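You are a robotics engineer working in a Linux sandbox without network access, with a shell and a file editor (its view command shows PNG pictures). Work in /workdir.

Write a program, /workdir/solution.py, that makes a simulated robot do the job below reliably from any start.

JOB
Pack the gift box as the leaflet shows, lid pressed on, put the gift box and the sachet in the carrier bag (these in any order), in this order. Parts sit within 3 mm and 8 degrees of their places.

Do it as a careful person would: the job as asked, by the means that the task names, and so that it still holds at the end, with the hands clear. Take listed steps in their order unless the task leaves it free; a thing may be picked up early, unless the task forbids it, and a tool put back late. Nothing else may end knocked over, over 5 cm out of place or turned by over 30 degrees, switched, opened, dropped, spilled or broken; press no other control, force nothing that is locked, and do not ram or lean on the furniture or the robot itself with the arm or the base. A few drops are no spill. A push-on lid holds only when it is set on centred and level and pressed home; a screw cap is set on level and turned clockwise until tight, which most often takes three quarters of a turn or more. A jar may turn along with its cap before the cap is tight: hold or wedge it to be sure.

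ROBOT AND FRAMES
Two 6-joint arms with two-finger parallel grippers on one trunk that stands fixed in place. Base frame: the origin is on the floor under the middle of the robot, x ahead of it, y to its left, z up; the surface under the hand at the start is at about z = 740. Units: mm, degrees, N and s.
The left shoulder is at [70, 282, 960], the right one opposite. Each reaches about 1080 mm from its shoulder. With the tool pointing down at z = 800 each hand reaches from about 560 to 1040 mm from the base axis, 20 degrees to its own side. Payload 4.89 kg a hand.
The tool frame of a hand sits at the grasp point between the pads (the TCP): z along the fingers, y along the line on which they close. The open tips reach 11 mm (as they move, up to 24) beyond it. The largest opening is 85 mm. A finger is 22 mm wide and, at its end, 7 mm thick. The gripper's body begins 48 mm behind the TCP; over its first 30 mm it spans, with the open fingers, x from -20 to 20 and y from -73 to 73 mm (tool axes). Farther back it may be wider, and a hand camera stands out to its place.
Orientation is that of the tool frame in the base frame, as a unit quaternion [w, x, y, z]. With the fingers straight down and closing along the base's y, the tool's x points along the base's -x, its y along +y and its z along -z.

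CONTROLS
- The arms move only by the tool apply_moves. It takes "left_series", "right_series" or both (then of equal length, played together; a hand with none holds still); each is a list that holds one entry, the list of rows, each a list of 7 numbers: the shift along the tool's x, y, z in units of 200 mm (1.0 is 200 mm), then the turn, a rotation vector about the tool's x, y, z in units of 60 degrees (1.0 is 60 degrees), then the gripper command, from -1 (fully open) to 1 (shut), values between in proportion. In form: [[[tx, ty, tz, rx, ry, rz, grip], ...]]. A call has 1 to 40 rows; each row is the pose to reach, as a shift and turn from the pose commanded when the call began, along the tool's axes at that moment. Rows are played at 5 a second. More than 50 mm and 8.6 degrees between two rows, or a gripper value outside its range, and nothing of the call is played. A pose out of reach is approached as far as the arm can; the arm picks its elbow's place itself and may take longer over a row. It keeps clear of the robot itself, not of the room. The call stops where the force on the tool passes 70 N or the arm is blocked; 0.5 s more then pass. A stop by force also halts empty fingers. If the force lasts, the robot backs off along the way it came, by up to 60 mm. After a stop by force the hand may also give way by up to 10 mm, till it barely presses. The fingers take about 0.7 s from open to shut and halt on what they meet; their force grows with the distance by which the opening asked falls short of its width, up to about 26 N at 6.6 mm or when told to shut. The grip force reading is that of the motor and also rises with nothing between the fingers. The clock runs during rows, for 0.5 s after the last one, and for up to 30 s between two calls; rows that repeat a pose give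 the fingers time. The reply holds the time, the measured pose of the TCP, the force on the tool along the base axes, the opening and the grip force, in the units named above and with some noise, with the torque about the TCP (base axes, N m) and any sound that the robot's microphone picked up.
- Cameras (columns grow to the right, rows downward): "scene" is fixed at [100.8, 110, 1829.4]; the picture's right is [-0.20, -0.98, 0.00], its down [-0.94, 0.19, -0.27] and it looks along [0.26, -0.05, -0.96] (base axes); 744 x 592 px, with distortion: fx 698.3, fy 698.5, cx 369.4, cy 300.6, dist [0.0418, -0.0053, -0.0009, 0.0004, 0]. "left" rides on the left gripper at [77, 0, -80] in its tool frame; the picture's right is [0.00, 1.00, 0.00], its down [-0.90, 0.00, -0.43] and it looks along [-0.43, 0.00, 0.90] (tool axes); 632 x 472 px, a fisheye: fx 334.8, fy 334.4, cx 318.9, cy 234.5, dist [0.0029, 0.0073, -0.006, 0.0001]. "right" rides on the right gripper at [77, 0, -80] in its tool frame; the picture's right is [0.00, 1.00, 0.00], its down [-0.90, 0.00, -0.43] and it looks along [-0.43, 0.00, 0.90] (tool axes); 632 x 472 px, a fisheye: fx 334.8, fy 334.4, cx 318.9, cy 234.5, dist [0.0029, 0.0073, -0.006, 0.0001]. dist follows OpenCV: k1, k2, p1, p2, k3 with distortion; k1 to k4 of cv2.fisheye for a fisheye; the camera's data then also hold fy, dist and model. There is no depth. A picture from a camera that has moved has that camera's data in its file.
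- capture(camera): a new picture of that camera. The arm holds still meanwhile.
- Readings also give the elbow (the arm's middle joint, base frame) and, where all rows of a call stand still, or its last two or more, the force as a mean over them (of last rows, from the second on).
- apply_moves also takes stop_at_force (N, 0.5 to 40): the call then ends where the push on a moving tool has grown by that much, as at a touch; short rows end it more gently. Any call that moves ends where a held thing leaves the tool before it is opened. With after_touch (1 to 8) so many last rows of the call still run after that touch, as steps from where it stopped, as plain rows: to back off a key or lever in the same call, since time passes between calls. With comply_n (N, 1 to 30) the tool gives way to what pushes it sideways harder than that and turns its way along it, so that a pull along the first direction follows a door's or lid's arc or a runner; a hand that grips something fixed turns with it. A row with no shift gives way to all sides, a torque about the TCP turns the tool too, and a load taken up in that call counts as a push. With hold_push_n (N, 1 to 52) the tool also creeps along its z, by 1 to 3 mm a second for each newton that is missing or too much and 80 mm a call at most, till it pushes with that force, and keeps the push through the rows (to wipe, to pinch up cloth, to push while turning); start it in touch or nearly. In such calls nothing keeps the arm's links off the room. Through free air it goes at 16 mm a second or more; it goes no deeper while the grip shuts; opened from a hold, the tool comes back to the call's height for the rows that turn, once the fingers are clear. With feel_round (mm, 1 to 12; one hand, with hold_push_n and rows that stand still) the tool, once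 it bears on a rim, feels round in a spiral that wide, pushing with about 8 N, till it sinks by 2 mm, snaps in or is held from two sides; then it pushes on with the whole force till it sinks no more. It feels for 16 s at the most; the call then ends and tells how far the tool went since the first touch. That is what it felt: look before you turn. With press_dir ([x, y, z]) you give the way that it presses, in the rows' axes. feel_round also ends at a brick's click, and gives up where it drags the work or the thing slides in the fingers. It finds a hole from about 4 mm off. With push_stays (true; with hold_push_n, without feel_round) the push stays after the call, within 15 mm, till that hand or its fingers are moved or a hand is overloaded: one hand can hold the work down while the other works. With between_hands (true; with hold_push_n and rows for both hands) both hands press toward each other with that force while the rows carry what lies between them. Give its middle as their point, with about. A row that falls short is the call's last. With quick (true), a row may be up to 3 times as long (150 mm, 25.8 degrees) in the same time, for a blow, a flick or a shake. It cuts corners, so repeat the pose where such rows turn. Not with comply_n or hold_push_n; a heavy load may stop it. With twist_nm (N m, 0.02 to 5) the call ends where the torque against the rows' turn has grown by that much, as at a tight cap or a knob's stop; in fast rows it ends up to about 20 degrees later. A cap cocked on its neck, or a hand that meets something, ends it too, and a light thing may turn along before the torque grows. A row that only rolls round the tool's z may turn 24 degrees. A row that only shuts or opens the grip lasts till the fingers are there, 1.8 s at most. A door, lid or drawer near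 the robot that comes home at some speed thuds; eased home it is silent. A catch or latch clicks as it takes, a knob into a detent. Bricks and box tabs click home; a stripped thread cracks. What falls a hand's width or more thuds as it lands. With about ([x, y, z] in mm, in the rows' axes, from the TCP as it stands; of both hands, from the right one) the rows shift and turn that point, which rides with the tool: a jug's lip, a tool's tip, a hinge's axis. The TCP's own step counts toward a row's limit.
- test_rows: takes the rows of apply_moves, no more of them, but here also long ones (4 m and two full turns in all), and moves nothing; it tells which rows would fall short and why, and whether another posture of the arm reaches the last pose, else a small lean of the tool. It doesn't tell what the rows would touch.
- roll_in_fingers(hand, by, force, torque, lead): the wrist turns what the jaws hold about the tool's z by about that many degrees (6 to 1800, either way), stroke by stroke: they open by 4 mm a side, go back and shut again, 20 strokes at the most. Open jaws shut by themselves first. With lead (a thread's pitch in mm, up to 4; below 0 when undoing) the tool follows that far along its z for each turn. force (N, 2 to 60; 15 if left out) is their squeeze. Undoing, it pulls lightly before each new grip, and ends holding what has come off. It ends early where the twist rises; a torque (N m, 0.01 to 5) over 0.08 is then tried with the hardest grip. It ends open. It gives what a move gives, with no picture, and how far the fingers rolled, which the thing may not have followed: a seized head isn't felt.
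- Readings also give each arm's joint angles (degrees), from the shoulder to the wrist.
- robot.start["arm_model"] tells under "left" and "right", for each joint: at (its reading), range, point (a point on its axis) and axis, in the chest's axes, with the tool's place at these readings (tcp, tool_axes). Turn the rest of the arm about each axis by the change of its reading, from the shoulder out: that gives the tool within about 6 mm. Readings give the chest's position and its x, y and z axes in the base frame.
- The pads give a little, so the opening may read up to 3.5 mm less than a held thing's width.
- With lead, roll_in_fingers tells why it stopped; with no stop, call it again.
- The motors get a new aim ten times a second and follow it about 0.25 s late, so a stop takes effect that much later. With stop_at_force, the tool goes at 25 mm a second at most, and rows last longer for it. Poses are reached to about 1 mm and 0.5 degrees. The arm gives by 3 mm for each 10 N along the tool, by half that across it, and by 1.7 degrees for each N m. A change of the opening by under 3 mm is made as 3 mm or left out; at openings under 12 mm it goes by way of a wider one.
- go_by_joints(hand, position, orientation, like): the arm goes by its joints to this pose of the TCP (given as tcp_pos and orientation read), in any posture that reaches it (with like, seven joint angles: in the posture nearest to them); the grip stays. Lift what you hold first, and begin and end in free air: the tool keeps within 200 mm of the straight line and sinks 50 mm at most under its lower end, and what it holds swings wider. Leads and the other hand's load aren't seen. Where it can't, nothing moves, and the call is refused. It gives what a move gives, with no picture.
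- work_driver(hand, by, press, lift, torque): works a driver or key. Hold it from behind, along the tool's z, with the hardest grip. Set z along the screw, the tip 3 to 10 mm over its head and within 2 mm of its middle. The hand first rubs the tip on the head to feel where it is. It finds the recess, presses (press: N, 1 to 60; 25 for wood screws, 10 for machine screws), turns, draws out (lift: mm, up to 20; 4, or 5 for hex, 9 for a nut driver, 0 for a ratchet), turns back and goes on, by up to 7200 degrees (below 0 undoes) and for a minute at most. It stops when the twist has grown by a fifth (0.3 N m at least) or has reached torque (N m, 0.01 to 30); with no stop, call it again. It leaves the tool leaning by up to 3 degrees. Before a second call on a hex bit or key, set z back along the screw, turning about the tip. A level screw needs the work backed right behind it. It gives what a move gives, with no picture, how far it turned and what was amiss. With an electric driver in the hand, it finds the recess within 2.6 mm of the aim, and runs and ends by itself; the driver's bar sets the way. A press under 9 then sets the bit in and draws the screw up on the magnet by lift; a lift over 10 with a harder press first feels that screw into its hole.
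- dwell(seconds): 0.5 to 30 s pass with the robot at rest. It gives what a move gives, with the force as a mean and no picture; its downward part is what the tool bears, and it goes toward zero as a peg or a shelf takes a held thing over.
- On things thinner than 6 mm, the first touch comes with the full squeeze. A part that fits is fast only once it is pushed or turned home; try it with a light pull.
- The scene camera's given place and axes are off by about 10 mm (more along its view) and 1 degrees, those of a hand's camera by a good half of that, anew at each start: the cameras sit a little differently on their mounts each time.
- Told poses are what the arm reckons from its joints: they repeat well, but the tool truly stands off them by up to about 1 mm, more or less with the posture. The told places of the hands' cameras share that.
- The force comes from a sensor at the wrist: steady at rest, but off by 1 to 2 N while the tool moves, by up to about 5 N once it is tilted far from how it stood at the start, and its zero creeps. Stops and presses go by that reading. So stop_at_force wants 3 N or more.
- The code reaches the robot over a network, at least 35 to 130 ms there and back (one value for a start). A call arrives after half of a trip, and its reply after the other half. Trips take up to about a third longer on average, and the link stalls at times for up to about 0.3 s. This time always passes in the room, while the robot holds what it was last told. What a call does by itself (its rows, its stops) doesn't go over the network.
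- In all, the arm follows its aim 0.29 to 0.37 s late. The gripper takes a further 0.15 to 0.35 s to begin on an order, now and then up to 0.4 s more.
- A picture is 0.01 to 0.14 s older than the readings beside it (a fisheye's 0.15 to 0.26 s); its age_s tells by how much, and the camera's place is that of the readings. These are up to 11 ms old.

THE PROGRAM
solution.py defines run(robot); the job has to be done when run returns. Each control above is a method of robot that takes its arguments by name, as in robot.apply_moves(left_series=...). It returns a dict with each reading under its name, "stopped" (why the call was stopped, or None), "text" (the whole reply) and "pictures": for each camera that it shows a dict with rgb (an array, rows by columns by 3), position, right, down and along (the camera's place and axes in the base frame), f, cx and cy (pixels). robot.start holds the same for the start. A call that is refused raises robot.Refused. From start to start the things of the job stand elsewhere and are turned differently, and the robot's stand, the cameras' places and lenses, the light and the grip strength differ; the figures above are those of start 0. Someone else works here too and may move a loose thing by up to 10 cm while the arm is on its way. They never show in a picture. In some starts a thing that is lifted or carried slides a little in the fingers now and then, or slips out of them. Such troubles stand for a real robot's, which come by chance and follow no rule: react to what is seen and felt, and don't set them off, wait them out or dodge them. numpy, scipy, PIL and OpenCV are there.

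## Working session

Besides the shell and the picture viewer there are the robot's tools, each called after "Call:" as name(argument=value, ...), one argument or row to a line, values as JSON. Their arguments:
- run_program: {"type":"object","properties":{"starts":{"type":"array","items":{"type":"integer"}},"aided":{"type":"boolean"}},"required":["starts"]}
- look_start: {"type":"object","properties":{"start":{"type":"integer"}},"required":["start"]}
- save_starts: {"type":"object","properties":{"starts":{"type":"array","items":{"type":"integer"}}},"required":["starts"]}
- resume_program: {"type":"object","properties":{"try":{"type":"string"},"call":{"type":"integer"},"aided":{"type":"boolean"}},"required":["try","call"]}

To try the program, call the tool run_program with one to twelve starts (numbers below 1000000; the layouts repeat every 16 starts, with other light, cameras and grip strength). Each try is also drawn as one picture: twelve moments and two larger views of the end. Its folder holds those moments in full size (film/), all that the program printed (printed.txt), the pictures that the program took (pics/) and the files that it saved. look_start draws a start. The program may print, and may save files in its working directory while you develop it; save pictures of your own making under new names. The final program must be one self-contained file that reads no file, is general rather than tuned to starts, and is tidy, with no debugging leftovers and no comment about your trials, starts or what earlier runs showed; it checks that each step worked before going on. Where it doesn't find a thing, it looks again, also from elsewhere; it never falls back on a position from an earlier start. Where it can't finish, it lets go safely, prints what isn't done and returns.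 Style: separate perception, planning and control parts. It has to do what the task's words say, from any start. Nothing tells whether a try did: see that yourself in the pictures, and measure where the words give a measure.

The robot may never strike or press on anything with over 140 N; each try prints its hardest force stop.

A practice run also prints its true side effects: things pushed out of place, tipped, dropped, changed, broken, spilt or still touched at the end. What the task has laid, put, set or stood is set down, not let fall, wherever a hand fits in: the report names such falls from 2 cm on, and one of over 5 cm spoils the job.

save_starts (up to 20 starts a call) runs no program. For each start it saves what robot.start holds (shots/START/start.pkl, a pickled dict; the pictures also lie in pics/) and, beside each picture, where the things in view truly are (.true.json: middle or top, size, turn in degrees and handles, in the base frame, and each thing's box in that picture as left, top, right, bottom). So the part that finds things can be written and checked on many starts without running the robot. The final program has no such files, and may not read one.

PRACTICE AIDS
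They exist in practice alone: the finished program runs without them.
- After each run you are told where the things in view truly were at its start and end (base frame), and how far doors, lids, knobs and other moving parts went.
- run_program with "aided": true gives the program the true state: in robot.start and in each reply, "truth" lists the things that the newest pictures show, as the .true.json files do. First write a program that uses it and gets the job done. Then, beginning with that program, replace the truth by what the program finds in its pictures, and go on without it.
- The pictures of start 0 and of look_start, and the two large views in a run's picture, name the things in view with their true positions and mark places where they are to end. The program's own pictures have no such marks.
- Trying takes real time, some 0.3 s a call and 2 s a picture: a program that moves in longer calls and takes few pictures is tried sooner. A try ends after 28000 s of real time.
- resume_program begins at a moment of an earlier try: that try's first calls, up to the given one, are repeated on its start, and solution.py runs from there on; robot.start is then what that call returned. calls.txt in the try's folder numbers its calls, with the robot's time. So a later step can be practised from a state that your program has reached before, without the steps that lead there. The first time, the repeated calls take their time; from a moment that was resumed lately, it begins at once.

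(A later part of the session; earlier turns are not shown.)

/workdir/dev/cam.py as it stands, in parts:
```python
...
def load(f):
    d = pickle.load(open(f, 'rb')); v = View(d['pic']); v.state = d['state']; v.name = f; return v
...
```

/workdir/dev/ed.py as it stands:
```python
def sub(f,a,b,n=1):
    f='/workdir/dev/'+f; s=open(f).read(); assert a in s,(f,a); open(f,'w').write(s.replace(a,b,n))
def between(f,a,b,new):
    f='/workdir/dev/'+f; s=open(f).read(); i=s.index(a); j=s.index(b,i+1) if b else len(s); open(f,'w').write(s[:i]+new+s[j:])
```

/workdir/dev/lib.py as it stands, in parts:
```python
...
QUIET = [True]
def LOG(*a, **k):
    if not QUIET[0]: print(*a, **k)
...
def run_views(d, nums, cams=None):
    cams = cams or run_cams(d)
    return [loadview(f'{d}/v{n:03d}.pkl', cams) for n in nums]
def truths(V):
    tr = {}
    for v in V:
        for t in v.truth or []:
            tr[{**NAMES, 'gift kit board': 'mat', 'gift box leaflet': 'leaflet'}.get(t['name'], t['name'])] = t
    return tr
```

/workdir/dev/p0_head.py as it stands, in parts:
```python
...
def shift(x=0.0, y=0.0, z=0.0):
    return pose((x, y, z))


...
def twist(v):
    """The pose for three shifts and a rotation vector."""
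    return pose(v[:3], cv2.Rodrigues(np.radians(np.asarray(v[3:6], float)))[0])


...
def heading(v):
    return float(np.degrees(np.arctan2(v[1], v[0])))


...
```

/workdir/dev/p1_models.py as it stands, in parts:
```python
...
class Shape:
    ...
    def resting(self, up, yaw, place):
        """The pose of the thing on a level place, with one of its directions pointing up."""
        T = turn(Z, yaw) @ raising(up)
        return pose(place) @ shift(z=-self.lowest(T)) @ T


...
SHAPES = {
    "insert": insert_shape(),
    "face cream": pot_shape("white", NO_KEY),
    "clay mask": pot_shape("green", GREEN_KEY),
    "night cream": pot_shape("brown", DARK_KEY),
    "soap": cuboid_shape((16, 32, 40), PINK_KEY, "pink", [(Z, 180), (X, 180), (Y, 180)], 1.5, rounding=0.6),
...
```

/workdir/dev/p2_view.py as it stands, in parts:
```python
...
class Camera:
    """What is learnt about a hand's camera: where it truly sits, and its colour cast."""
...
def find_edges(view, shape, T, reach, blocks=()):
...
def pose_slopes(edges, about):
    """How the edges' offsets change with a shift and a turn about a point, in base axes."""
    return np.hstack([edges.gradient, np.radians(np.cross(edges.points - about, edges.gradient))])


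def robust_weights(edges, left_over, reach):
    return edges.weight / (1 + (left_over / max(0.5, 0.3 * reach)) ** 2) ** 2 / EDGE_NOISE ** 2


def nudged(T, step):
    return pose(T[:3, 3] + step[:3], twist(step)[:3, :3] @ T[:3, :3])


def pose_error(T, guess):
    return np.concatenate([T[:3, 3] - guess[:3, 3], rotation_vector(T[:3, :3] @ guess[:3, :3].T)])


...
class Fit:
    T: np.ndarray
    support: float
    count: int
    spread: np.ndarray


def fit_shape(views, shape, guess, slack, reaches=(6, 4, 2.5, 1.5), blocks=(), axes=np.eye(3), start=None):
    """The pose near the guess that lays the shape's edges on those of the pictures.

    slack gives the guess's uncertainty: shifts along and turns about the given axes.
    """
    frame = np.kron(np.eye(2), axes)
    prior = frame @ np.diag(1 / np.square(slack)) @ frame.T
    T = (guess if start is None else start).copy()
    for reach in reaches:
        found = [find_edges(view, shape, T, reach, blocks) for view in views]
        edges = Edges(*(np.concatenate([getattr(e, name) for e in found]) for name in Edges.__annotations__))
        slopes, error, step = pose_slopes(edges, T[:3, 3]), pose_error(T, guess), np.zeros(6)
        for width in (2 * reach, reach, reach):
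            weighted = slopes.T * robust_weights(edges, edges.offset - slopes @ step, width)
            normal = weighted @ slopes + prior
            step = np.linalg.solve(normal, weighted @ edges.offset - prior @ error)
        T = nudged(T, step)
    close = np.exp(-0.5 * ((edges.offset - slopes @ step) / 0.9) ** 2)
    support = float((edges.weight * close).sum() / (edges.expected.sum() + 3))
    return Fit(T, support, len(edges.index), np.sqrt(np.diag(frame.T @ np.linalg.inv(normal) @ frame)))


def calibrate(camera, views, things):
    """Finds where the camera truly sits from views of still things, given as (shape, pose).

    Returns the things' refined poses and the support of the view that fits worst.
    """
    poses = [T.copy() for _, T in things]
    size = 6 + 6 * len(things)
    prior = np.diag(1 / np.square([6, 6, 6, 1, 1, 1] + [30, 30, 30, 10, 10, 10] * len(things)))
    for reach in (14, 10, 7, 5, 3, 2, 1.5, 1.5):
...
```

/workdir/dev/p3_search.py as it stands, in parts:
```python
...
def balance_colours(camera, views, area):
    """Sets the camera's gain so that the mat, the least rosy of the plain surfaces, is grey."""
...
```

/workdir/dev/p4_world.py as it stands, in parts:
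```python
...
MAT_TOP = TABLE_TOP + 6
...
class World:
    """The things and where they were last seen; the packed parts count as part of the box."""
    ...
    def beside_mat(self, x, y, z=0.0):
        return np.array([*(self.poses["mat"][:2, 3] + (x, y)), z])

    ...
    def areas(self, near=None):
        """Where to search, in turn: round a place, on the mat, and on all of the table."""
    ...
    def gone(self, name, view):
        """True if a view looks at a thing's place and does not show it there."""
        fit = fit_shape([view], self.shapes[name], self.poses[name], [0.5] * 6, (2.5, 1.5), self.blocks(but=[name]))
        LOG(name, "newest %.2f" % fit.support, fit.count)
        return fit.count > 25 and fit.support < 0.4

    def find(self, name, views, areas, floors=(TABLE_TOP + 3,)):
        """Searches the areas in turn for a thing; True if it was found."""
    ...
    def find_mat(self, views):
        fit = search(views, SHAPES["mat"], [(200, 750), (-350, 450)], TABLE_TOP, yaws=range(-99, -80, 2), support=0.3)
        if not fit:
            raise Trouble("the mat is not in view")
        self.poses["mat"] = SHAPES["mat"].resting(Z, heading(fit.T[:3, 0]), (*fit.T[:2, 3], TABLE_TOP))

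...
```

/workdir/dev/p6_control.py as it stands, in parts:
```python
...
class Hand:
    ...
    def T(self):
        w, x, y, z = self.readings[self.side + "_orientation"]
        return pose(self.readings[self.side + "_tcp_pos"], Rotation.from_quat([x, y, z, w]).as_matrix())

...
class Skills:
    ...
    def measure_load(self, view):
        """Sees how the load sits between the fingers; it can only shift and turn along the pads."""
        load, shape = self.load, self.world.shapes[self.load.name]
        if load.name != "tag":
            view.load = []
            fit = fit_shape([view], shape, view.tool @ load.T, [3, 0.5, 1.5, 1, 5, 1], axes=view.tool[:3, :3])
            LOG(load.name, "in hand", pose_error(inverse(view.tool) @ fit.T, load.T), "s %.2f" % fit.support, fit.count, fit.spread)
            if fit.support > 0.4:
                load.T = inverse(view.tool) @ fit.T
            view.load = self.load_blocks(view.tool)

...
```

```bash
cd /workdir; awk '/===== pack the tag 3/,/===== pack the lid 1/' runs/013_start0/log.txt | cut -c1-190 | sed -n '28,100p'; grep -v '^#' runs/013_start0/log.txt | grep -A3 "calibrated right" | cut -c1-250
```

```text
tag newest 0.94 124
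#326 t577.9 right  [397.9, 176.2, 830.3] F [0.1, 0.3, 0.0] w 16.1 0.0  
#327 capture right
tag refit 3 [0.85, 0.85] 372 col 0.89 moved [ 0.03  0.01 -0.  ] err [-0.7  1.  -0.1] tilt 0.0
tag newest 0.93 124
#328 t579.5 right  [397.9, 176.2, 830.4] F [0.1, 0.2, 0.3] w 16.1 0.0  
#329 t582.0 right {'stop_at_force': 6} [397.0, 177.3, 799.5] F [0.1, 0.4, 0.3] w 16.1 0.1  
#330 t583.6 right  [397.3, 177.4, 799.6] F [1.3, 0.1, 0.5] w 2.1 20.0  
TRUTH tag [398.0, 176.0, 767.0] -> [397.0, 176.0, 792.0] 1
#331 t585.3 right  [397.2, 177.1, 824.6] F [0.2, 0.0, 0.3] w 2.1 19.8  
#332 t586.8 right  [397.2, 177.1, 824.5] F [0.0, 0.1, 0.1] w 2.1 20.0  
tag lifted, weight 0.20 error [ 0.33  0.   -0.56 -0.   -0.09 -0.  ]
#334 t591.8 right  [488.2, -41.1, 882.3] F [0.2, 0.6, 0.4] w 2.1 19.6  
#335 capture right
box refit 1 [0.9, 0.84] 210 col 0.95 moved [-0.73 -1.    0.04] err [-1.7  0.3 -0. ] tilt 0.0
box newest 0.85 211
#336 t593.7 right  [486.5, -42.5, 834.1] F [0.4, 0.0, 0.5] w 2.1 19.5  
#337 capture right
box refit 2 [0.89, 0.84] 397 col 0.94 moved [-0.1  -0.14 -0.05] err [-1.8  0.2 -0.1] tilt 0.0
box newest 0.88 186
#338 t595.0 right  [487.2, -42.8, 831.0] F [0.0, 0.1, 0.7] w 2.1 19.6  
#339 t596.1 right  [486.8, -42.5, 830.4] F [-0.1, -0.1, 0.2] w 2.1 19.9  
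aim error [-0.05  0.22 -0.26 -0.    0.26 -0.39]
TRUTH tag [486.0, -43.0, 797.0] -> [487.0, -43.0, 770.0] 0
#340 t599.9 right {'stop_at_force': 4.5} [487.2, -42.6, 803.3] F [0.5, 0.3, 0.9] w 2.1 19.5 stopped in row 16 (right hand): the force on the tool changed by as much as was asked; the command
tag PECK 0 short -0.3
TRUTH insert [484.0, 33.0, 762.0] -> [484.0, 37.0, 762.0] 0
TRUTH soap [485.0, -20.0, 770.0] -> [485.0, -17.0, 771.0] 4
TRUTH tag [487.0, -43.0, 770.0] -> [486.0, -40.0, 770.0] 0
#341 t601.4 right  [487.1, -42.6, 803.3] F [0.3, 0.3, 0.5] w 12.9 0.0  
#342 t603.6 right  [486.6, -42.7, 858.0] F [0.3, -0.1, -0.2] w 12.9 0.1  
#343 t605.5 right  [486.6, -42.7, 857.9] F [0.1, 0.1, -0.1] w 70.8 0.0  
#344 capture right
tag SEAT [ 0.69 -0.   -0.02 -0.    0.3  -0.46] s 0.03 57 col 0.02
===== pack the lid 0
lid transfers [('left', np.float64(0.3), True), ('right', np.float64(0.3), True)]
#346 t608.5 right  [284.5, -5.2, 878.0] F [-0.7, -0.2, 0.9] w 70.8 0.0  
#347 capture right
lid refit 1 [0.95, 0.94] 216 col 1.02 moved [-0.23  0.6   0.02] err [-0.8  0.3 -0.8] tilt 0.0
lid newest 0.94 216
#348 t609.7 right  [284.6, -5.2, 878.0] F [-0.7, -0.4, 1.1] w 70.8 0.2  
#350 t615.5 right  [298.1, -11.2, 863.0] F [0.1, 0.1, 0.3] w 70.8 0.0  
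#351 capture right
lid refit 2 [0.94, 0.94] 356 col 1.02 moved [ 0.04  0.1  -0.01] err [-0.8  0.4 -0.8] tilt 0.0
lid newest 0.93 140
#352 t617.4 right  [298.4, -11.1, 817.3] F [0.0, 0.0, 0.6] w 70.8 0.1  
#353 capture right
lid refit 3 [0.91, 0.91] 496 col 1.02 moved [-0.06  0.1   0.11] err [-0.9  0.5 -0.7] tilt 0.0
lid newest 0.90 140
#354 t619.2 right  [298.5, -11.1, 817.3] F [0.2, -0.1, 0.6] w 70.8 0.1  
#355 t621.7 right {'stop_at_force': 6} [298.4, -11.7, 788.1] F [0.0, 0.0, 0.8] w 70.8 0.1  
#356 t623.7 right  [298.3, -11.6, 789.6] F [-1.7, -1.0, 8.9] w 52.4 22.1  ['heard: crack']
#357 t625.6 right  [298.3, -11.6, 789.6] F [0.2, 0.2, 0.6] w 72.5 0.2  
TROUBLE the fingers did not get hold of the lid
===== pack the lid 1
calibrated right [-1.19 -7.63 21.77  0.09  0.54 -0.11] [0.95 0.88 0.93 0.89 0.96] [1.61 1.67 1.91] [array([407.38,  32.24, 757.07]), array([487.26,  35.41, 753.77])]
bag refit 3 [0.78, 0.71] 503 col 0.89 moved [-0.01  0.01 -0.02] err [ 0.1  0.4 -0.1] tilt 0.9
===== pack the insert 0
insert transfers [('left', np.float64(0.3), True), ('right', np.float64(0.4), True), ('right', np.float64(1.2), True), ('left', np.float64(1.3), True)]
```

```bash
cd /workdir; grep -B4 "lifted" runs/012_start3/log.txt | grep -A3 "^#" | grep -o "w [0-9.]* [0-9.]*\|^[a-z ]* lifted" | tr '\n' ';'; echo;  grep -B4 "lifted" runs/013_start9/log.txt | grep -o "w [0-9.]* [0-9.]*\|^[a-z ]* lifted" | tr '\n' ';'; echo; grep -B4 "lifted" runs/013_start0/log.txt | grep -o "w [0-9.]* [0-9.]*\|^[a-z ]* lifted" | tr '\n' ';'; echo; grep -n "heard" runs/01[23]*/log.txt | cut -c1-220; grep -n -i "lid\|grip" dev/mech.py | head -30
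```

```text
w 28.1 0.0;w 6.3 21.0;w 6.3 21.6;w 6.3 21.1;insert lifted;w 52.5 0.1;w 34.0 22.3;w 34.0 22.1;w 34.0 22.1;face cream lifted;w 51.4 0.1;w 33.7 22.1;w 33.7 22.7;w 33.7 21.3;clay mask lifted;w 52.5 0.0;w 33.7 21.7;w 33.7 21.9;w 33.7 21.5;night cream lifted;w 49.6 0.1;w 31.8 21.6;w 31.8 21.6;w 31.8 21.7;soap lifted;w 15.9 0.1;w 1.9 16.0;w 1.9 15.3;w 1.9 16.0;tag lifted;w 73.3 0.1;w 57.0 21.6;w 57.0 21.3;w 57.0 21.0;lid lifted;w 76.2 0.1;w 58.1 21.3;w 58.1 21.7;w 58.1 21.9;box lifted;
w 6.4 25.2;w 6.4 25.2;w 6.4 24.6;insert lifted;w 34.0 25.7;w 34.0 25.1;w 34.0 25.7;face cream lifted;w 33.6 25.7;w 33.6 25.6;w 33.6 26.3;clay mask lifted;w 34.0 25.7;w 34.0 25.9;w 34.0 25.9;night cream lifted;
w 6.4 25.2;w 6.4 25.0;w 6.4 24.6;insert lifted;w 33.6 25.8;w 33.6 25.9;w 33.6 26.0;face cream lifted;w 34.0 26.0;w 34.0 25.8;w 34.0 25.9;clay mask lifted;w 34.0 25.8;w 34.0 25.7;w 34.0 25.9;night cream lifted;w 32.0 26.0;w 32.0 25.1;w 32.0 25.8;soap lifted;w 2.1 20.0;w 2.1 19.8;w 2.1 20.0;tag lifted;
runs/012_start3/log.txt:350:#288 t463.6 right {'hold_push_n': 15} [603.6, -111.2, 798.4] F [-0.8, 0.0, 13.6] w 58.1 22.4  ['heard: snap']
runs/013_start0/log.txt:456:#356 t623.7 right  [298.3, -11.6, 789.6] F [-1.7, -1.0, 8.9] w 52.4 22.1  ['heard: crack']
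2:NAMES = {'gift box': 'box', 'black box insert': 'insert', 'mini face cream pot': 'face cream', 'mini clay mask pot': 'clay mask', 'mini night cream pot': 'night cream', 'pink guest soap': 'soap', 'small thank-you tag': 'tag', 'gold box lid': 'lid', 'sachet': 'sachet', 'carrier bag': 'bag'}
30:        sh = SHAPES[n if n != 'pack' else 'lid']
32:        h.glide(W[n] @ G @ shift(z=-30)); v2 = h.look()
37:        h.glide(shift(z=45) @ h.T, 15); v = h.look()
44:        for up in ([(0, 0, depth + 55), (0, 0, depth + 6)] if n != 'lid' else [(0, 75, depth + 30), (0, 40, depth + 8)]):
52:        h.glide(shift(z=depth + 3) @ goal, 15, v.tool); LOG('err', pose_error(h.T, shift(z=depth + 3) @ goal))
53:        h.glide(shift(z=depth + 3) @ goal, 15); LOG('err', pose_error(h.T, shift(z=depth + 3) @ goal))
55:        if n == 'lid':
59:        h.fingers(opening); h.glide(h.T @ shift(z=-60), 15); h.fingers(70); v = h.look()
75:    held = pick(L, 'lid', [(10, 0, 2), (-10, 0, 2)], [-Y, Y], 58, 72, -90)
76:    place(L, 'lid', held, 'insert', [shift(0, 0, 14.5) @ r for r in two], -90, 40, 68)
```

```bash
cd /workdir; awk '/===== pack the lid 0/,/===== put the box into the bag 1/' runs/012_start3/log.txt | grep "^#" | grep -v capture | cut -c1-170; ls runs/013_start0 | grep -v "^v"; cat runs/013_start0/printed.txt | tail -5
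```

```text
#267 t429.3 right  [370.0, -148.3, 878.1] F [0.0, 0.3, -0.3] w 70.3 0.0  
#269 t431.1 right  [370.1, -148.3, 878.1] F [-0.2, 0.0, -0.1] w 73.6 0.1  
#271 t436.9 right  [380.6, -160.7, 864.6] F [0.0, -0.4, 0.8] w 73.3 0.0  
#273 t438.8 right  [381.3, -160.6, 818.7] F [-0.4, -0.1, 0.7] w 73.3 0.0  
#275 t440.6 right  [381.3, -160.7, 818.7] F [-0.3, 0.0, 0.6] w 73.3 0.1  
#276 t443.0 right {'stop_at_force': 6} [381.0, -160.6, 789.4] F [-0.4, -0.1, 0.6] w 73.3 0.1  
#277 t445.3 right  [380.9, -160.5, 790.2] F [-0.7, 0.3, 3.4] w 57.0 21.6  
#278 t447.0 right  [380.6, -160.6, 814.1] F [-0.4, 0.0, 0.2] w 57.0 21.3  
#279 t448.4 right  [380.7, -160.5, 814.0] F [-0.3, 0.0, -0.1] w 57.0 21.0  
#281 t451.0 right  [530.7, -104.0, 873.0] F [-0.2, -0.2, 0.4] w 57.0 21.7  
#283 t452.7 right  [563.7, -106.3, 851.7] F [-0.8, 0.1, -0.6] w 57.0 22.0  
#285 t454.8 right  [604.0, -112.0, 843.2] F [0.0, 0.4, -0.1] w 57.0 21.6  
#286 t455.8 right  [603.5, -111.0, 843.1] F [-0.3, 0.5, 0.1] w 57.0 21.6  
#287 t460.9 right {'stop_at_force': 4.5} [602.4, -111.8, 805.8] F [-0.6, 0.4, -0.2] w 58.5 21.9 stopped in row 22 (right hand): the force on the tool changed by as much a
#288 t463.6 right {'hold_push_n': 15} [603.6, -111.2, 798.4] F [-0.8, 0.0, 13.6] w 58.1 22.4  ['heard: snap']
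#289 t465.5 right  [603.8, -111.2, 798.5] F [0.1, 0.7, 0.8] w 68.5 0.2  
#290 t467.7 right  [603.0, -112.3, 847.5] F [0.1, 0.8, -0.1] w 68.5 0.0  
#291 t469.4 right  [603.1, -112.3, 847.5] F [0.2, 0.7, -0.3] w 71.8 0.0  
#294 t473.3 right  [531.8, -391.4, 1042.7] F [-1.3, 1.4, -0.8] w 71.8 0.1  
#297 t475.0 right  [531.5, -319.4, 1004.7] F [-0.8, 1.4, -0.9] w 71.8 0.2  
#300 t481.9 right  [532.0, -376.2, 1043.7] F [-0.2, 0.2, -0.5] w 71.8 0.0  
#301 t485.0 right  [532.0, -387.1, 1051.9] F [-0.2, 0.3, -0.3] w 71.8 0.0  
#304 t490.2 right  [592.6, -100.2, 884.2] F [0.1, -0.1, -0.3] w 71.8 0.1  
#306 t491.7 right  [592.6, -100.3, 884.2] F [0.3, -0.2, -0.6] w 76.2 0.1  
#308 t497.3 right  [605.7, -101.2, 869.2] F [-0.2, 0.6, 0.4] w 76.2 0.2  
#310 t499.2 right  [605.6, -101.3, 824.4] F [0.0, -0.1, 0.8] w 76.2 0.1  
#312 t500.9 right  [605.6, -101.3, 824.5] F [-0.1, -0.1, 0.7] w 76.2 0.1  
#313 t503.3 right {'stop_at_force': 6} [606.2, -101.1, 794.5] F [0.1, 0.1, 0.3] w 76.2 0.1  
#314 t505.6 right  [606.0, -101.0, 794.8] F [0.4, -0.4, 0.8] w 58.1 21.3  
#315 t507.2 right  [605.7, -101.2, 819.3] F [0.2, 0.0, -2.6] w 58.1 21.7  
#316 t508.7 right  [605.7, -101.2, 819.2] F [0.1, 0.0, -2.7] w 58.1 21.9  
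calls.txt
film
film.png
log.txt
pics
printed.txt
solution.py
Trying to pack the lid: the fingers did not get hold of the lid.
Trying to pack the lid: the fingers did not get hold of the lid.
Trying to pack the lid: the box is not to be seen.
Trying to pack the lid: the box is not to be seen.
Not done: pack the lid, put the box into the bag, put the sachet into the bag
```

```bash
cd /workdir; awk '/===== pack the face cream 0/,/===== pack the face cream 1/' runs/013_start5/log.txt | cut -c1-200; echo; awk '/===== pack the soap 0/,/===== pack the soap 1/' runs/013_start9/log.txt | cut -c1-200; echo; grep -v "^#" runs/013_start10/log.txt | head -12 | cut -c1-220;  grep -v "^#" runs/013_start5/log.txt | head -22 | cut -c1-220
```

```text
===== pack the face cream 0
face cream transfers [('right', np.float64(-0.3), True)]
#131 t229.4 right  [336.1, 325.0, 871.8] F [0.8, 0.7, 0.7] w 69.9 0.1  
#132 capture right
face cream refit 1 [0.79, 0.77] 142 col 0.97 moved [ 0.6  -0.13  0.04] err [ 0.5  0.7 -0.2] tilt 0.0
face cream newest 0.77 142
#133 t231.1 right  [336.2, 325.0, 871.9] F [1.0, 0.8, 0.7] w 52.1 0.1  
#134 test right hand would fall short: row 21, 22, 23, 24 (row 21: the arm would meet the other arm; short by 1.0 mm and 5.0 degrees; no clear posture reaches the last pose from here; it does with the
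#135 test right hand would fall short: row 24, 25 (row 24: the arm would meet the other arm; short by 18.0 mm and 0.0 degrees; no clear posture reaches the last pose from here; it does with the tool t
#136 test right hand would fall short: row 26, 27 (row 26: the arm would meet the other arm; short by 19.0 mm and 0.0 degrees; no clear posture reaches the last pose from here; it does with the tool t
#137 test right hand would fall short: row 28, 29 (row 28: the arm would meet the other arm; short by 22.0 mm and 0.0 degrees; no clear posture reaches the last pose from here; it does with the tool t
#138 test right hand would fall short: row 30, 31 (row 30: the arm would meet the other arm; short by 22.0 mm and 0.0 degrees; no clear posture reaches the last pose from here; it does with the tool t
#139 test right hand would fall short: row 33, 34 (row 33: the arm would meet the other arm; short by 23.0 mm and 0.0 degrees; no clear posture reaches the last pose from here; it does with the tool t
#140 test right hand would fall short: row 36, 37 (row 36: the arm would meet the other arm; short by 26.0 mm and 0.0 degrees; no clear posture reaches the last pose from here; it does with the tool t
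#141 test right hand would fall short: row 23, 24, 25 (row 23: the arm would meet the other arm; short by 9.0 mm and 1.0 degrees; no clear posture reaches the last pose from here; it does with the too
TROUBLE there is no free way for the right hand
===== pack the face cream 1

===== pack the soap 0
soap transfers [('right', np.float64(4.6), False), ('right', np.float64(4.8), False), ('right', np.float64(4.8), False), ('right', np.float64(5.0), False)]
#227 t407.8 left  [328.0, 539.5, 1049.7] F [-0.3, -0.5, -0.1] w 70.8 0.0  
#228 test right hand would fall short: row 15, 16, 17, 18, 19, 20, 21, 22, 23 (row 15: the arm would meet the other arm; short by 30.0 mm and 3.0 degrees; no clear posture reaches the last pose from h
#229 test right hand would fall short: row 15, 16, 17, 18, 19, 20, 21, 22, 23, 24 (row 15: the arm would meet the other arm; short by 26.0 mm and 2.0 degrees; no clear posture reaches the last pose fr
#230 test right hand would fall short: row 15, 16, 17, 18, 19, 20, 21, 22, 23, 24, 25 (row 15: the arm would meet the other arm; short by 18.0 mm and 2.0 degrees; no clear posture reaches the last pos
#231 test right hand would fall short: row 15, 16, 17, 18, 19, 20, 21, 22, 23, 24, 25, 26 (row 15: the arm would meet the other arm; short by 17.0 mm and 2.0 degrees; no clear posture reaches the last
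#232 test right hand would fall short: row 15, 16, 17, 18, 19, 20, 21, 22, 23, 24, 25, 26, 27 (row 15: the arm would meet the other arm; short by 18.0 mm and 2.0 degrees; no clear posture reaches the 
#233 test right hand would fall short: row 14, 15, 16, 17, 18, 19, 20, 21, 22, 23, 24, 25, 26, 27 (row 14: the arm would meet the other arm; short by 13.0 mm and 1.0 degrees; no clear posture reaches 
#234 test right hand would fall short: row 16, 17, 18, 19, 20, 21, 22, 23, 24, 25, 26, 27, 28, 29, 30 (row 16: the arm would meet the other arm; short by 41.0 mm and 4.0 degrees; no clear posture reac
#235 test right hand would fall short: row 21, 22, 23, 24, 25, 26, 27, 28, 29, 30 (row 21: the arm would meet the other arm; short by 41.0 mm and 5.0 degrees; no clear posture reaches the last pose fr
#236 test right hand would fall short: row 22, 23, 24, 25, 26, 27, 28, 29 (row 22: the arm would meet the other arm; short by 9.0 mm and 2.0 degrees; no clear posture reaches the last pose from here)
#237 test right hand would fall short: row 22, 23, 24, 25, 26, 27, 28, 29, 30 (row 22: the arm would meet the other arm; short by 7.0 mm and 1.0 degrees; no clear posture reaches the last pose from he
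#238 test right hand would fall short: row 23, 24, 25, 26, 27, 28, 29, 30, 31 (row 23: the arm would meet the other arm; short by 21.0 mm and 4.0 degrees; no clear posture reaches the last pose from h
#239 test right hand would fall short: row 23, 24, 25, 26, 27, 28, 29, 30, 31, 32 (row 23: the arm would meet the other arm; short by 5.0 mm and 1.0 degrees; no clear posture reaches the last pose fro
#240 test right hand would fall short: row 23, 24, 25, 26, 27, 28, 29, 30, 31, 32, 33 (row 23: the arm would meet the other arm; short by 13.0 mm and 3.0 degrees; no clear posture reaches the last pos
#241 test right hand would fall short: row 23, 24, 25, 26, 27, 28, 29, 30, 31, 32, 33, 34 (row 23: the arm would meet the other arm; short by 10.0 mm and 2.0 degrees; no clear posture reaches the last
#242 test right hand would fall short: row 26, 27, 28, 29, 30, 31, 32, 33, 34, 35, 36, 37 (row 26: the arm would meet the other arm; short by 6.0 mm and 1.0 degrees; no clear posture reaches the last 
#243 test right hand would fall short: row 26, 27, 28, 29, 30, 31, 32, 33, 34, 35, 36 (row 26: the arm would meet the other arm; short by 15.0 mm and 4.0 degrees; no clear posture reaches the last pos
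#244 t411.8 right  [310.6, -303.9, 1070.0] F [-0.3, 0.1, -0.1] w 48.8 0.1  
#245 test right hand would fall short: row 16, 17, 18, 19, 20, 21, 22, 23 (row 16: the arm would meet the other arm; short by 14.0 mm and 1.0 degrees; no clear posture reaches the last pose from here;
#246 test right hand would fall short: row 16, 17, 18, 19, 20, 21, 22, 23, 24 (row 16: the arm would meet the other arm; short by 17.0 mm and 1.0 degrees; no clear posture reaches the last pose from h
#247 test right hand would fall short: row 15, 16, 17, 18, 19, 20, 21, 22, 23, 24 (row 15: the arm would meet the other arm; short by 36.0 mm and 3.0 degrees; no clear posture reaches the last pose fr
#248 test right hand would fall short: row 14, 15, 16, 17, 18, 19, 20, 21, 22, 23, 24, 25 (row 14: the arm would meet the other arm; short by 16.0 mm and 1.0 degrees; no clear posture reaches the last
#249 test right hand would fall short: row 14, 15, 16, 17, 18, 19, 20, 21, 22, 23, 24, 25, 26, 27 (row 14: the arm would meet the other arm; short by 23.0 mm and 2.0 degrees; no clear posture reaches 
#250 test right hand would fall short: row 13, 14, 15, 16, 17, 18, 19, 20, 21, 22, 23, 24, 25, 26, 27 (row 13: the arm would meet the other arm; short by 13.0 mm and 1.0 degrees; no clear posture reac
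#251 test right hand would fall short: row 14, 15, 16, 17, 18, 19, 20, 21, 22, 23, 24, 25, 26, 27, 28, 29, 30 (row 14: the arm would meet the other arm; short by 10.0 mm and 1.0 degrees; no clear post
#252 test right hand would fall short: row 20, 21, 22, 23, 24, 25, 26, 27, 28, 29, 30, 31 (row 20: the arm would meet the other arm; short by 30.0 mm and 2.0 degrees; no clear posture reaches the last
TROUBLE there is no free way for the right hand
===== pack the soap 1

===== find the things 0
box refit 4 [0.94] 326 col 1.00 moved [-0.01  0.   -0.01] err [ -3.3  -2.1 -18.4] tilt 1.1
insert refit 4 [0.82] 1248 col 1.00 moved [-0.02 -0.    0.  ] err [ -2.6  -2.5 -18.1] tilt 0.8
calibrated left [ 0.11 -3.56  6.04  0.28  0.49 -0.78] [0.82 0.86 0.34 0.31 0.84] [1.3  1.3  1.46] [array([449.95,  20.08, 734.81]), array([573.64, -13.54, 724.7 ])]
TROUBLE the pictures of the box and the insert do not agree
===== find the things 1
box refit 4 [0.94] 331 col 1.00 moved [-0.    0.   -0.01] err [ -3.   -2.2 -19. ] tilt 1.1
insert refit 4 [0.83] 1246 col 1.00 moved [0.01 0.   0.01] err [ -2.6  -2.7 -18.5] tilt 0.8
calibrated left [-0.13 -3.66  5.96  0.26  0.55 -0.84] [0.82 0.87 0.33 0.3  0.85] [1.39 1.38 1.55] [array([449.67,  20.03, 734.8 ]), array([573.41, -13.07, 724.76])]
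TROUBLE the pictures of the box and the insert do not agree
===== find the things 2
box refit 4 [0.94] 329 col 0.97 moved [-0.    0.   -0.01] err [ -3.3  -2.4 -18.2] tilt 1.2
===== find the things 0
box refit 4 [0.97, 0.96] 431 col 1.01 moved [ 0.01 -0.02  0.19] err [ 3.1  0.7 -0. ] tilt 0.0
insert refit 4 [0.94, 0.93] 946 col 1.02 moved [-0.01 -0.09 -0.15] err [2.6 0.4 0. ] tilt 0.0
calibrated left [-2.04 -0.05  0.2  -0.09 -0.44  0.47] [0.97 0.95 0.93 0.93 0.95] [1.06 1.03 1.16] [array([386.57, -38.56, 756.7 ]), array([496.64,   4.65, 753.51])]
mat fixture 0.41 [394.51  50.89 743.45] -93.4065664422689 [-2.5  0.9 -7.5]
leaflet fixture 0.86 [ 651.23 -148.25  873.25] -90.45786305270629 [-23.8  -0.2   0.2]
box refit 6 [0.57, 0.55] 1216 col 0.93 moved [-1.26 -0.76  1.41] err [-1.6 -1.1 -0.1] tilt 0.0
insert refit 6 [0.59, 0.58] 1763 col 0.94 moved [-0.46 -0.49  1.22] err [-1.9 -0.1 -0.1] tilt 0.0
lid refit 6 [0.66, 0.66] 634 col 0.91 moved [-0.01  0.06  0.05] err [-1.5  0.7 -0.6] tilt 0.0
sachet refit 6 [0.66, 0.64] 437 col 0.92 moved [-0.12 -0.25  0.79] err [ 0.4 -0.1 -0.6] tilt 0.0
clay mask refit 6 [0.61, 0.61] 679 col 0.95 moved [-0.23  0.01  0.37] err [-0.9 -0.8 -0.2] tilt 0.0
soap refit 6 [0.74, 0.73, 0.61] 558 col 1.01 moved [ 0.44  0.   -0.15] err [ 1.5 -2.  -0.3] tilt 0.0
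face cream refit 6 [0.68, 0.68] 390 col 0.94 moved [-0.11  0.02 -0.36] err [-0.2  0.6 -0.2] tilt 0.0
TROUBLE the box is not to be seen
===== find the things 1
insert refit 6 [0.57, 0.56] 1913 col 0.91 moved [0.12 0.25 0.05] err [-1.8  0.2 -0. ] tilt 0.0
lid refit 6 [0.62, 0.61] 816 col 0.90 moved [0.07 0.38 0.05] err [-1.5  1.1 -0.6] tilt 0.0
sachet refit 6 [0.57, 0.56] 402 col 0.88 moved [-0.11 -0.08  0.1 ] err [ 0.3 -0.2 -0.5] tilt 0.0
clay mask refit 6 [0.58, 0.58] 711 col 0.88 moved [ 0.03  0.15 -0.02] err [-0.8 -0.7 -0.2] tilt 0.0
soap refit 6 [0.74, 0.72, 0.61] 566 col 1.02 moved [-1.06 -0.01  0.02] err [ 0.4 -2.1 -0.3] tilt 0.0
face cream refit 6 [0.7, 0.69] 501 col 0.89 moved [ 0.14  0.17 -0.02] err [-0.1  0.8 -0.2] tilt 0.0
box refit 6 [0.57, 0.57] 864 col 0.93 moved [-0.03 -0.14 -0.38] err [-1.3 -1.5  0. ] tilt 0.0
```

```bash
cd /workdir
python - <<'EOF'
exec(open('/workdir/dev/lib.py').read())
c=pickle.load(open('dev/cal_survey.pkl','rb'))
E=np.array([pose_error(T,np.eye(4)) for s in c for T in c[s].values()])
print(E.mean(0),E.std(0),np.abs(E).max(0))
st=pickle.load(open('shots/9/start.pkl','rb'))
for j in st['arm_model']['left']['joints'] if 'joints' in st['arm_model']['left'] else st['arm_model']['left'].items(): print(j)
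EOF
grep -h "^#13[4-5]" runs/013_start5/log.txt; grep -n "TRUTH insert" runs/013_start9/log.txt | head -3; grep -B8 -m1 "TROUBLE" runs/013_start9/log.txt | cut -c1-150
```

```text
[0.62 1.64 1.69 0.02 0.06 0.13] [3.34 3.01 5.46 0.29 0.4  0.35] [10.56  6.92 17.34  0.72  1.18  0.94]
('at', [-27.66, -10.75, 0.0, 83.94, 73.2, 90.0, -27.65])
('range', [[-170.0, 170.0], [-95.0, 112.0], [0.0, 0.0], [2.0, 164.0], [-66.0, 273.0], [-170.0, 170.0], [-175.0, 175.0]])
('point', [[60.0, 420.0, 0.0], [124.1, 297.8, 0.0], [124.1, 297.8, 0.0], [-6.9, 377.0, 417.5], [325.4, 551.2, 530.9], [384.4, 438.7, 530.9], [473.0, 485.1, 430.9]])
('axis', [[0.0, 0.0, -1.0], [-0.4642, 0.8857, 0.0], [0.0, 0.0, 0.0], [-0.4642, 0.8857, 0.0], [0.4642, -0.8857, 0.0], [0.8857, 0.4642, 0.0001], [-0.0001, 0.0, 1.0]])
('slides', [False, False, False, False, False, False, False])
('tcp', [473.0, 485.1, 288.8])
('tool_axes', [[-1.0, -0.0002, -0.0001], [-0.0002, 1.0, 0.0], [0.0001, 0.0, -1.0]])
#134 test right hand would fall short: row 21, 22, 23, 24 (row 21: the arm would meet the other arm; short by 1.0 mm and 5.0 degrees; no clear posture reaches the last pose from here; it does with the tool turn
#135 test right hand would fall short: row 24, 25 (row 24: the arm would meet the other arm; short by 18.0 mm and 0.0 degrees; no clear posture reaches the last pose from here; it does with the tool turned by [
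84:TRUTH insert [357.0, -16.0, 758.0] -> [418.0, -10.0, 758.0] 0
130:TRUTH insert [418.0, -10.0, 758.0] -> [417.0, -10.0, 783.0] 0
144:TRUTH insert [402.0, 122.0, 783.0] -> [402.0, 122.0, 779.0] 0
#88 capture right
insert refit 2 [0.87, 0.86] 758 col 0.93 moved [-0.03 -0.36 -0.17] err [ 1.1 -0.2 -0.4] tilt 0.0
insert newest 0.89 408
TRUTH insert [357.0, -16.0, 758.0] -> [418.0, -10.0, 758.0] 0
#89 t143.0 right  [358.5, -12.6, 811.0] F [-0.1, -0.4, -0.2] w 28.1 0.1  
#90 capture right
insert refit 3 [0.61, 0.6] 1131 col 0.61 moved [ 0.   -0.    0.01] err [-59.9  -6.2  -0.4] tilt 0.0
insert newest 0.04 373
TROUBLE the insert is not where it was
```

View /workdir/runs/013_start9/film.png

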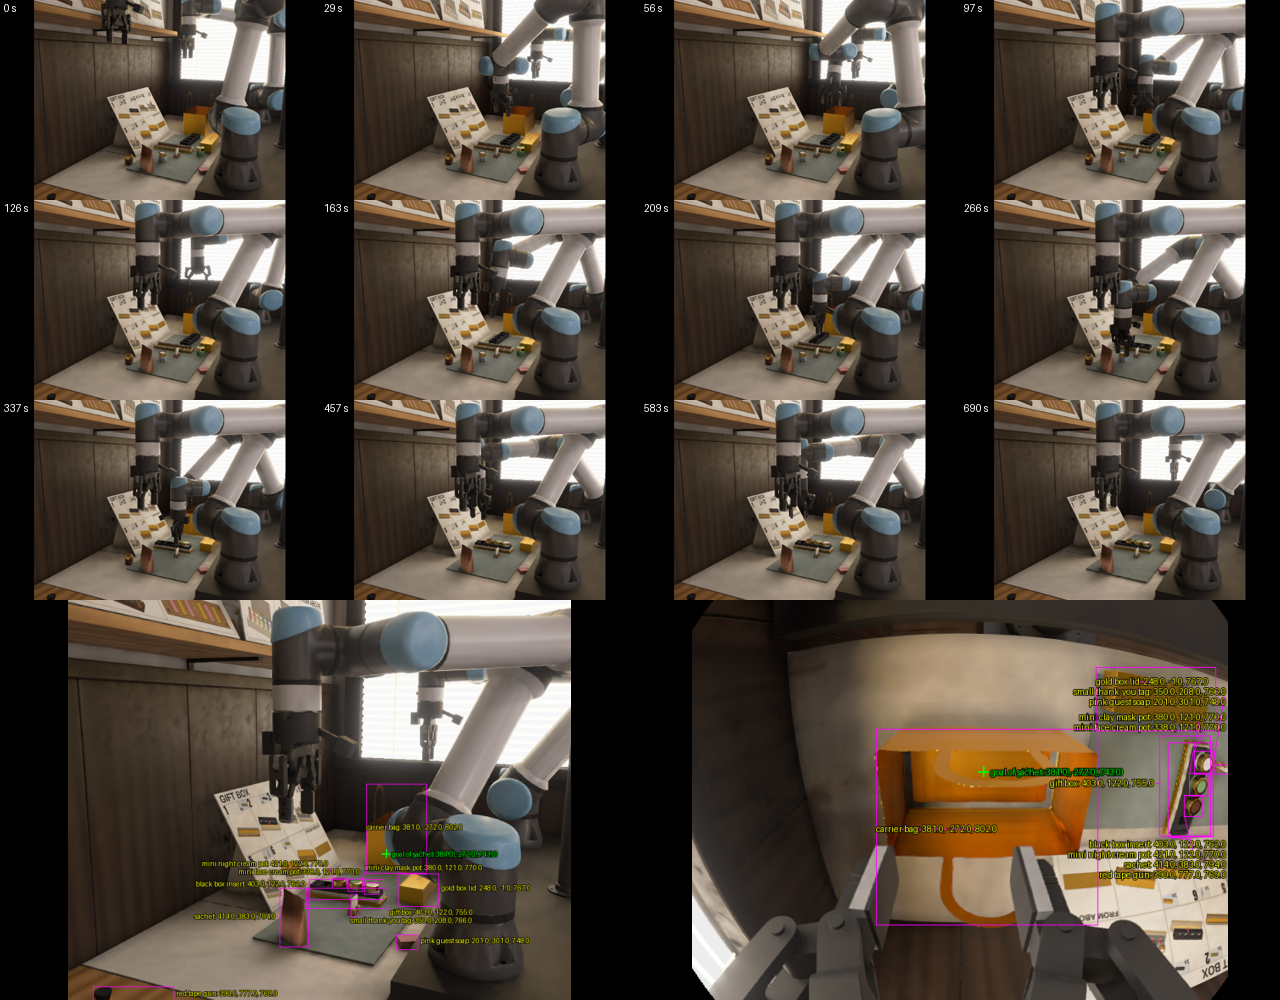

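```bash
cd /workdir; python - <<'EOF'
exec(open('/workdir/dev/ed.py').read())
between('p2_view.py','    close = np.exp(-0.5 * ((edges.offset - slopes @ step) / 0.9) ** 2)\n    support','def calibrate(','''    hits = sum(agreeing(e, e.offset - pose_slopes(e, T[:3, 3]) @ step, 0.5 * (len(views) > 1)) for e in found)
    return Fit(T, hits / (edges.expected.sum() + 3), len(edges.index))


def agreeing(edges, left_over, play=0.0):
    """How many edges of one view lie where they should, when the view may be off by some play."""
    if play:
        weighted = edges.gradient.T * robust_weights(edges, left_over, 5)
        normal = weighted @ edges.gradient + np.eye(3) / play ** 2
        left_over = left_over - edges.gradient @ np.linalg.solve(normal, weighted @ left_over)
    return float((edges.weight * np.exp(-0.5 * (left_over / 0.9) ** 2)).sum())


''')
sub('p2_view.py','    count: int\n    spread: np.ndarray\n','    count: int\n')
between('p2_view.py','def calibrate(',None,'''def adjust(camera, views, things):
    """Refines a camera's place together with the poses of some level things, given as (shape, pose).

    Returns the things' poses and the support of the view that fits worst.
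    """
    poses = [T for _, T in things]
    size = 6 + 6 * len(things)
    prior = np.diag(1 / np.square([5, 5, 12, 0.6, 0.6, 0.6] + [30, 30, 0.3, 0.1, 0.1, 10] * len(things)))
    for reach in (14, 10, 7, 5, 3, 2, 1.5, 1.5):
        rows = []
        for view, (k, (shape, _)) in itertools.product(views, enumerate(things)):
            edges = find_edges(view, shape, poses[k], reach)
            slopes = np.zeros((len(edges.index), size))
            slopes[:, :6] = -pose_slopes(edges, view.T[:3, 3]) @ np.kron(np.eye(2), view.T[:3, :3])
            slopes[:, 6 + 6 * k:12 + 6 * k] = pose_slopes(edges, poses[k][:3, 3])
            rows.append((edges, slopes))
        error = np.concatenate([pose_error(camera.correction, np.eye(4))]
                               + [pose_error(T, guess) for T, (_, guess) in zip(poses, things)])
        step = np.zeros(size)
        for width in (2 * reach, reach, reach):
            normal, right = prior.copy(), -prior @ error
            for edges, slopes in rows:
                weighted = slopes.T * robust_weights(edges, edges.offset - slopes @ step, width)
                normal, right = normal + weighted @ slopes, right + weighted @ edges.offset
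            step = np.linalg.solve(normal, right)
        camera.correction = camera.correction @ twist(step[:6])
        poses = [nudged(T, step[6 + 6 * k:12 + 6 * k]) for k, T in enumerate(poses)]
    supports = [agreeing(edges, edges.offset - slopes @ step, 0.5) / edges.expected.sum()
                for edges, slopes in rows if len(edges.index) > 100]
    return poses, min(supports, default=0.0)


def calibrate(camera, views, things):
    """Finds where a camera truly sits on its hand; returns the things' refined poses, or None."""
    starts = itertools.product((0, -7, 7), (0, -7, 7), (0, -13, 13, -26, 26))
    results = []
    for offset in sorted(starts, key=lambda offset: np.linalg.norm(np.divide(offset, (1, 1, 3)))):
        camera.correction = shift(*offset)
        results.append((*adjust(camera, views, things), camera.correction))
        if results[-1][1] > 0.72:
            break
    poses, support, correction = max(results, key=lambda result: result[1])
    LOG("calibration starts", len(results), "support %.2f" % support)
    camera.correction = correction if support > 0.55 else np.eye(4)
    return poses if support > 0.55 else None
''')
sub('p6_control.py',', fit.count, fit.spread)',', fit.count)')
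EOF
cat > /tmp/t14.py <<'EOF'
exec(open('/workdir/dev/lib.py').read())
import re
def nums(d,side):
    return [int(m) for m in re.findall(r'#(\d+) capture '+side, open(d+'/log.txt').read())]
rng=np.random.default_rng(int(sys.argv[1]))
QUIET[0]=False
for d in sys.argv[2:]:
    d='runs/'+d
    cams={'left':Camera(),'right':Camera()}
    V=run_views(d,nums(d,'left')[:9],cams); tr=truths(V)
    balance_colours(cams['left'],V[:4],[(250,600),(-100,350)])
    w=World(); QUIET[0]=True; w.find_mat(V[:4])
    for n in ('box','insert'): assert w.find(n,V[:4],w.areas())
    QUIET[0]=False
    th=[(SHAPES[n],SHAPES[n].resting(Z,heading(w.poses[n][:3,0]),(*w.poses[n][:2,3],MAT_TOP))) for n in ('insert','box')]
    t=time.time(); P=calibrate(cams['left'],V,th)
    print(d,'L',pose_error(cams['left'].correction,np.eye(4)),[P[k][:3,3]-tr[n]['centre'] for k,n in enumerate(('insert','box'))],round(time.time()-t,1))
    R=nums(d,'right')[:5]
    if len(R)==5:
        V=run_views(d,R,cams); balance_colours(cams['right'],V,[(c - 150, c + 150) for c in w.beside_mat(0, 0)[:2]])
        t=time.time(); P=calibrate(cams['right'],V,[(SHAPES[n],SHAPES[n].resting(Z,heading(T[:3,0]),(*T[:2,3],MAT_TOP))) for n,T in zip(('insert','box'),P)])
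        print(d,'R',pose_error(cams['right'].correction,np.eye(4)),[P[k][:3,3]-tr[n]['centre'] for k,n in enumerate(('insert','box'))],round(time.time()-t,1))
EOF
python /tmp/t14.py 0 012_start3 012_start5 013_start5 013_start0 013_start9 013_start10
```

```text
calibration starts 1 support 0.90
runs/012_start3 L [-3.32 -4.18  5.96 -0.55 -0.6  -0.18] [array([-0.31,  0.91, -0.19]), array([ 0.37,  0.95, -0.23])] 0.2
calibration starts 1 support 0.93
runs/012_start3 R [ 1.08  2.34 -6.05  0.13 -0.21 -0.34] [array([0.3 , 0.43, 0.09]), array([ 0.93,  0.23, -0.05])] 0.1
calibration starts 1 support 0.91
runs/012_start5 L [-2.48  0.57 -0.38 -0.01 -0.27 -0.13] [array([-1.2 , -0.41, -0.31]), array([-0.68,  0.04, -0.51])] 0.2
calibration starts 1 support 0.93
runs/012_start5 R [-0.76 -1.02  2.1  -0.41 -0.13 -0.07] [array([-0.69,  0.58,  0.01]), array([ 0.09,  0.67, -0.35])] 0.1
calibration starts 1 support 0.92
runs/013_start5 L [-2.56  0.79 -0.31  0.05 -0.23 -0.05] [array([-1.21, -0.08, -0.43]), array([-0.63,  0.26, -0.73])] 0.2
calibration starts 1 support 0.92
runs/013_start5 R [-1.26 -2.19  2.22 -0.67 -0.04 -0.17] [array([-0.55,  0.39, -0.34]), array([ 0.08,  0.66, -0.41])] 0.1
calibration starts 1 support 0.87
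runs/013_start0 L [ 4.68 -3.37 -6.18  0.16 -0.45  0.31] [array([ 0.46,  0.1 , -0.04]), array([0.33, 0.42, 0.  ])] 0.2
calibration starts 1 support 0.87
runs/013_start0 R [-1.14 -7.43 21.26  0.09  0.51  0.03] [array([-0.7 ,  0.31, -0.32]), array([-0.77,  1.22, -0.61])] 0.1
calibration starts 45 support 0.67
runs/013_start9 L [ 1.6   2.88  4.4   0.53 -0.31 -0.21] [array([ 0.1 ,  0.72, -0.17]), array([ 0.67,  0.65, -0.21])] 9.4
calibration starts 1 support 0.85
runs/013_start9 R [ 3.1  -1.14  7.24 -0.14  0.18 -0.16] [array([ 1.41, -0.57, -0.25]), array([ 1.61, -0.08, -0.31])] 0.1
calibration starts 1 support 0.85
runs/013_start10 L [ -1.62  -1.48 -17.04  -0.36   0.69  -0.07] [array([ 0.13, -0.12, -0.31]), array([-0.29,  0.88, -0.22])] 0.2
```

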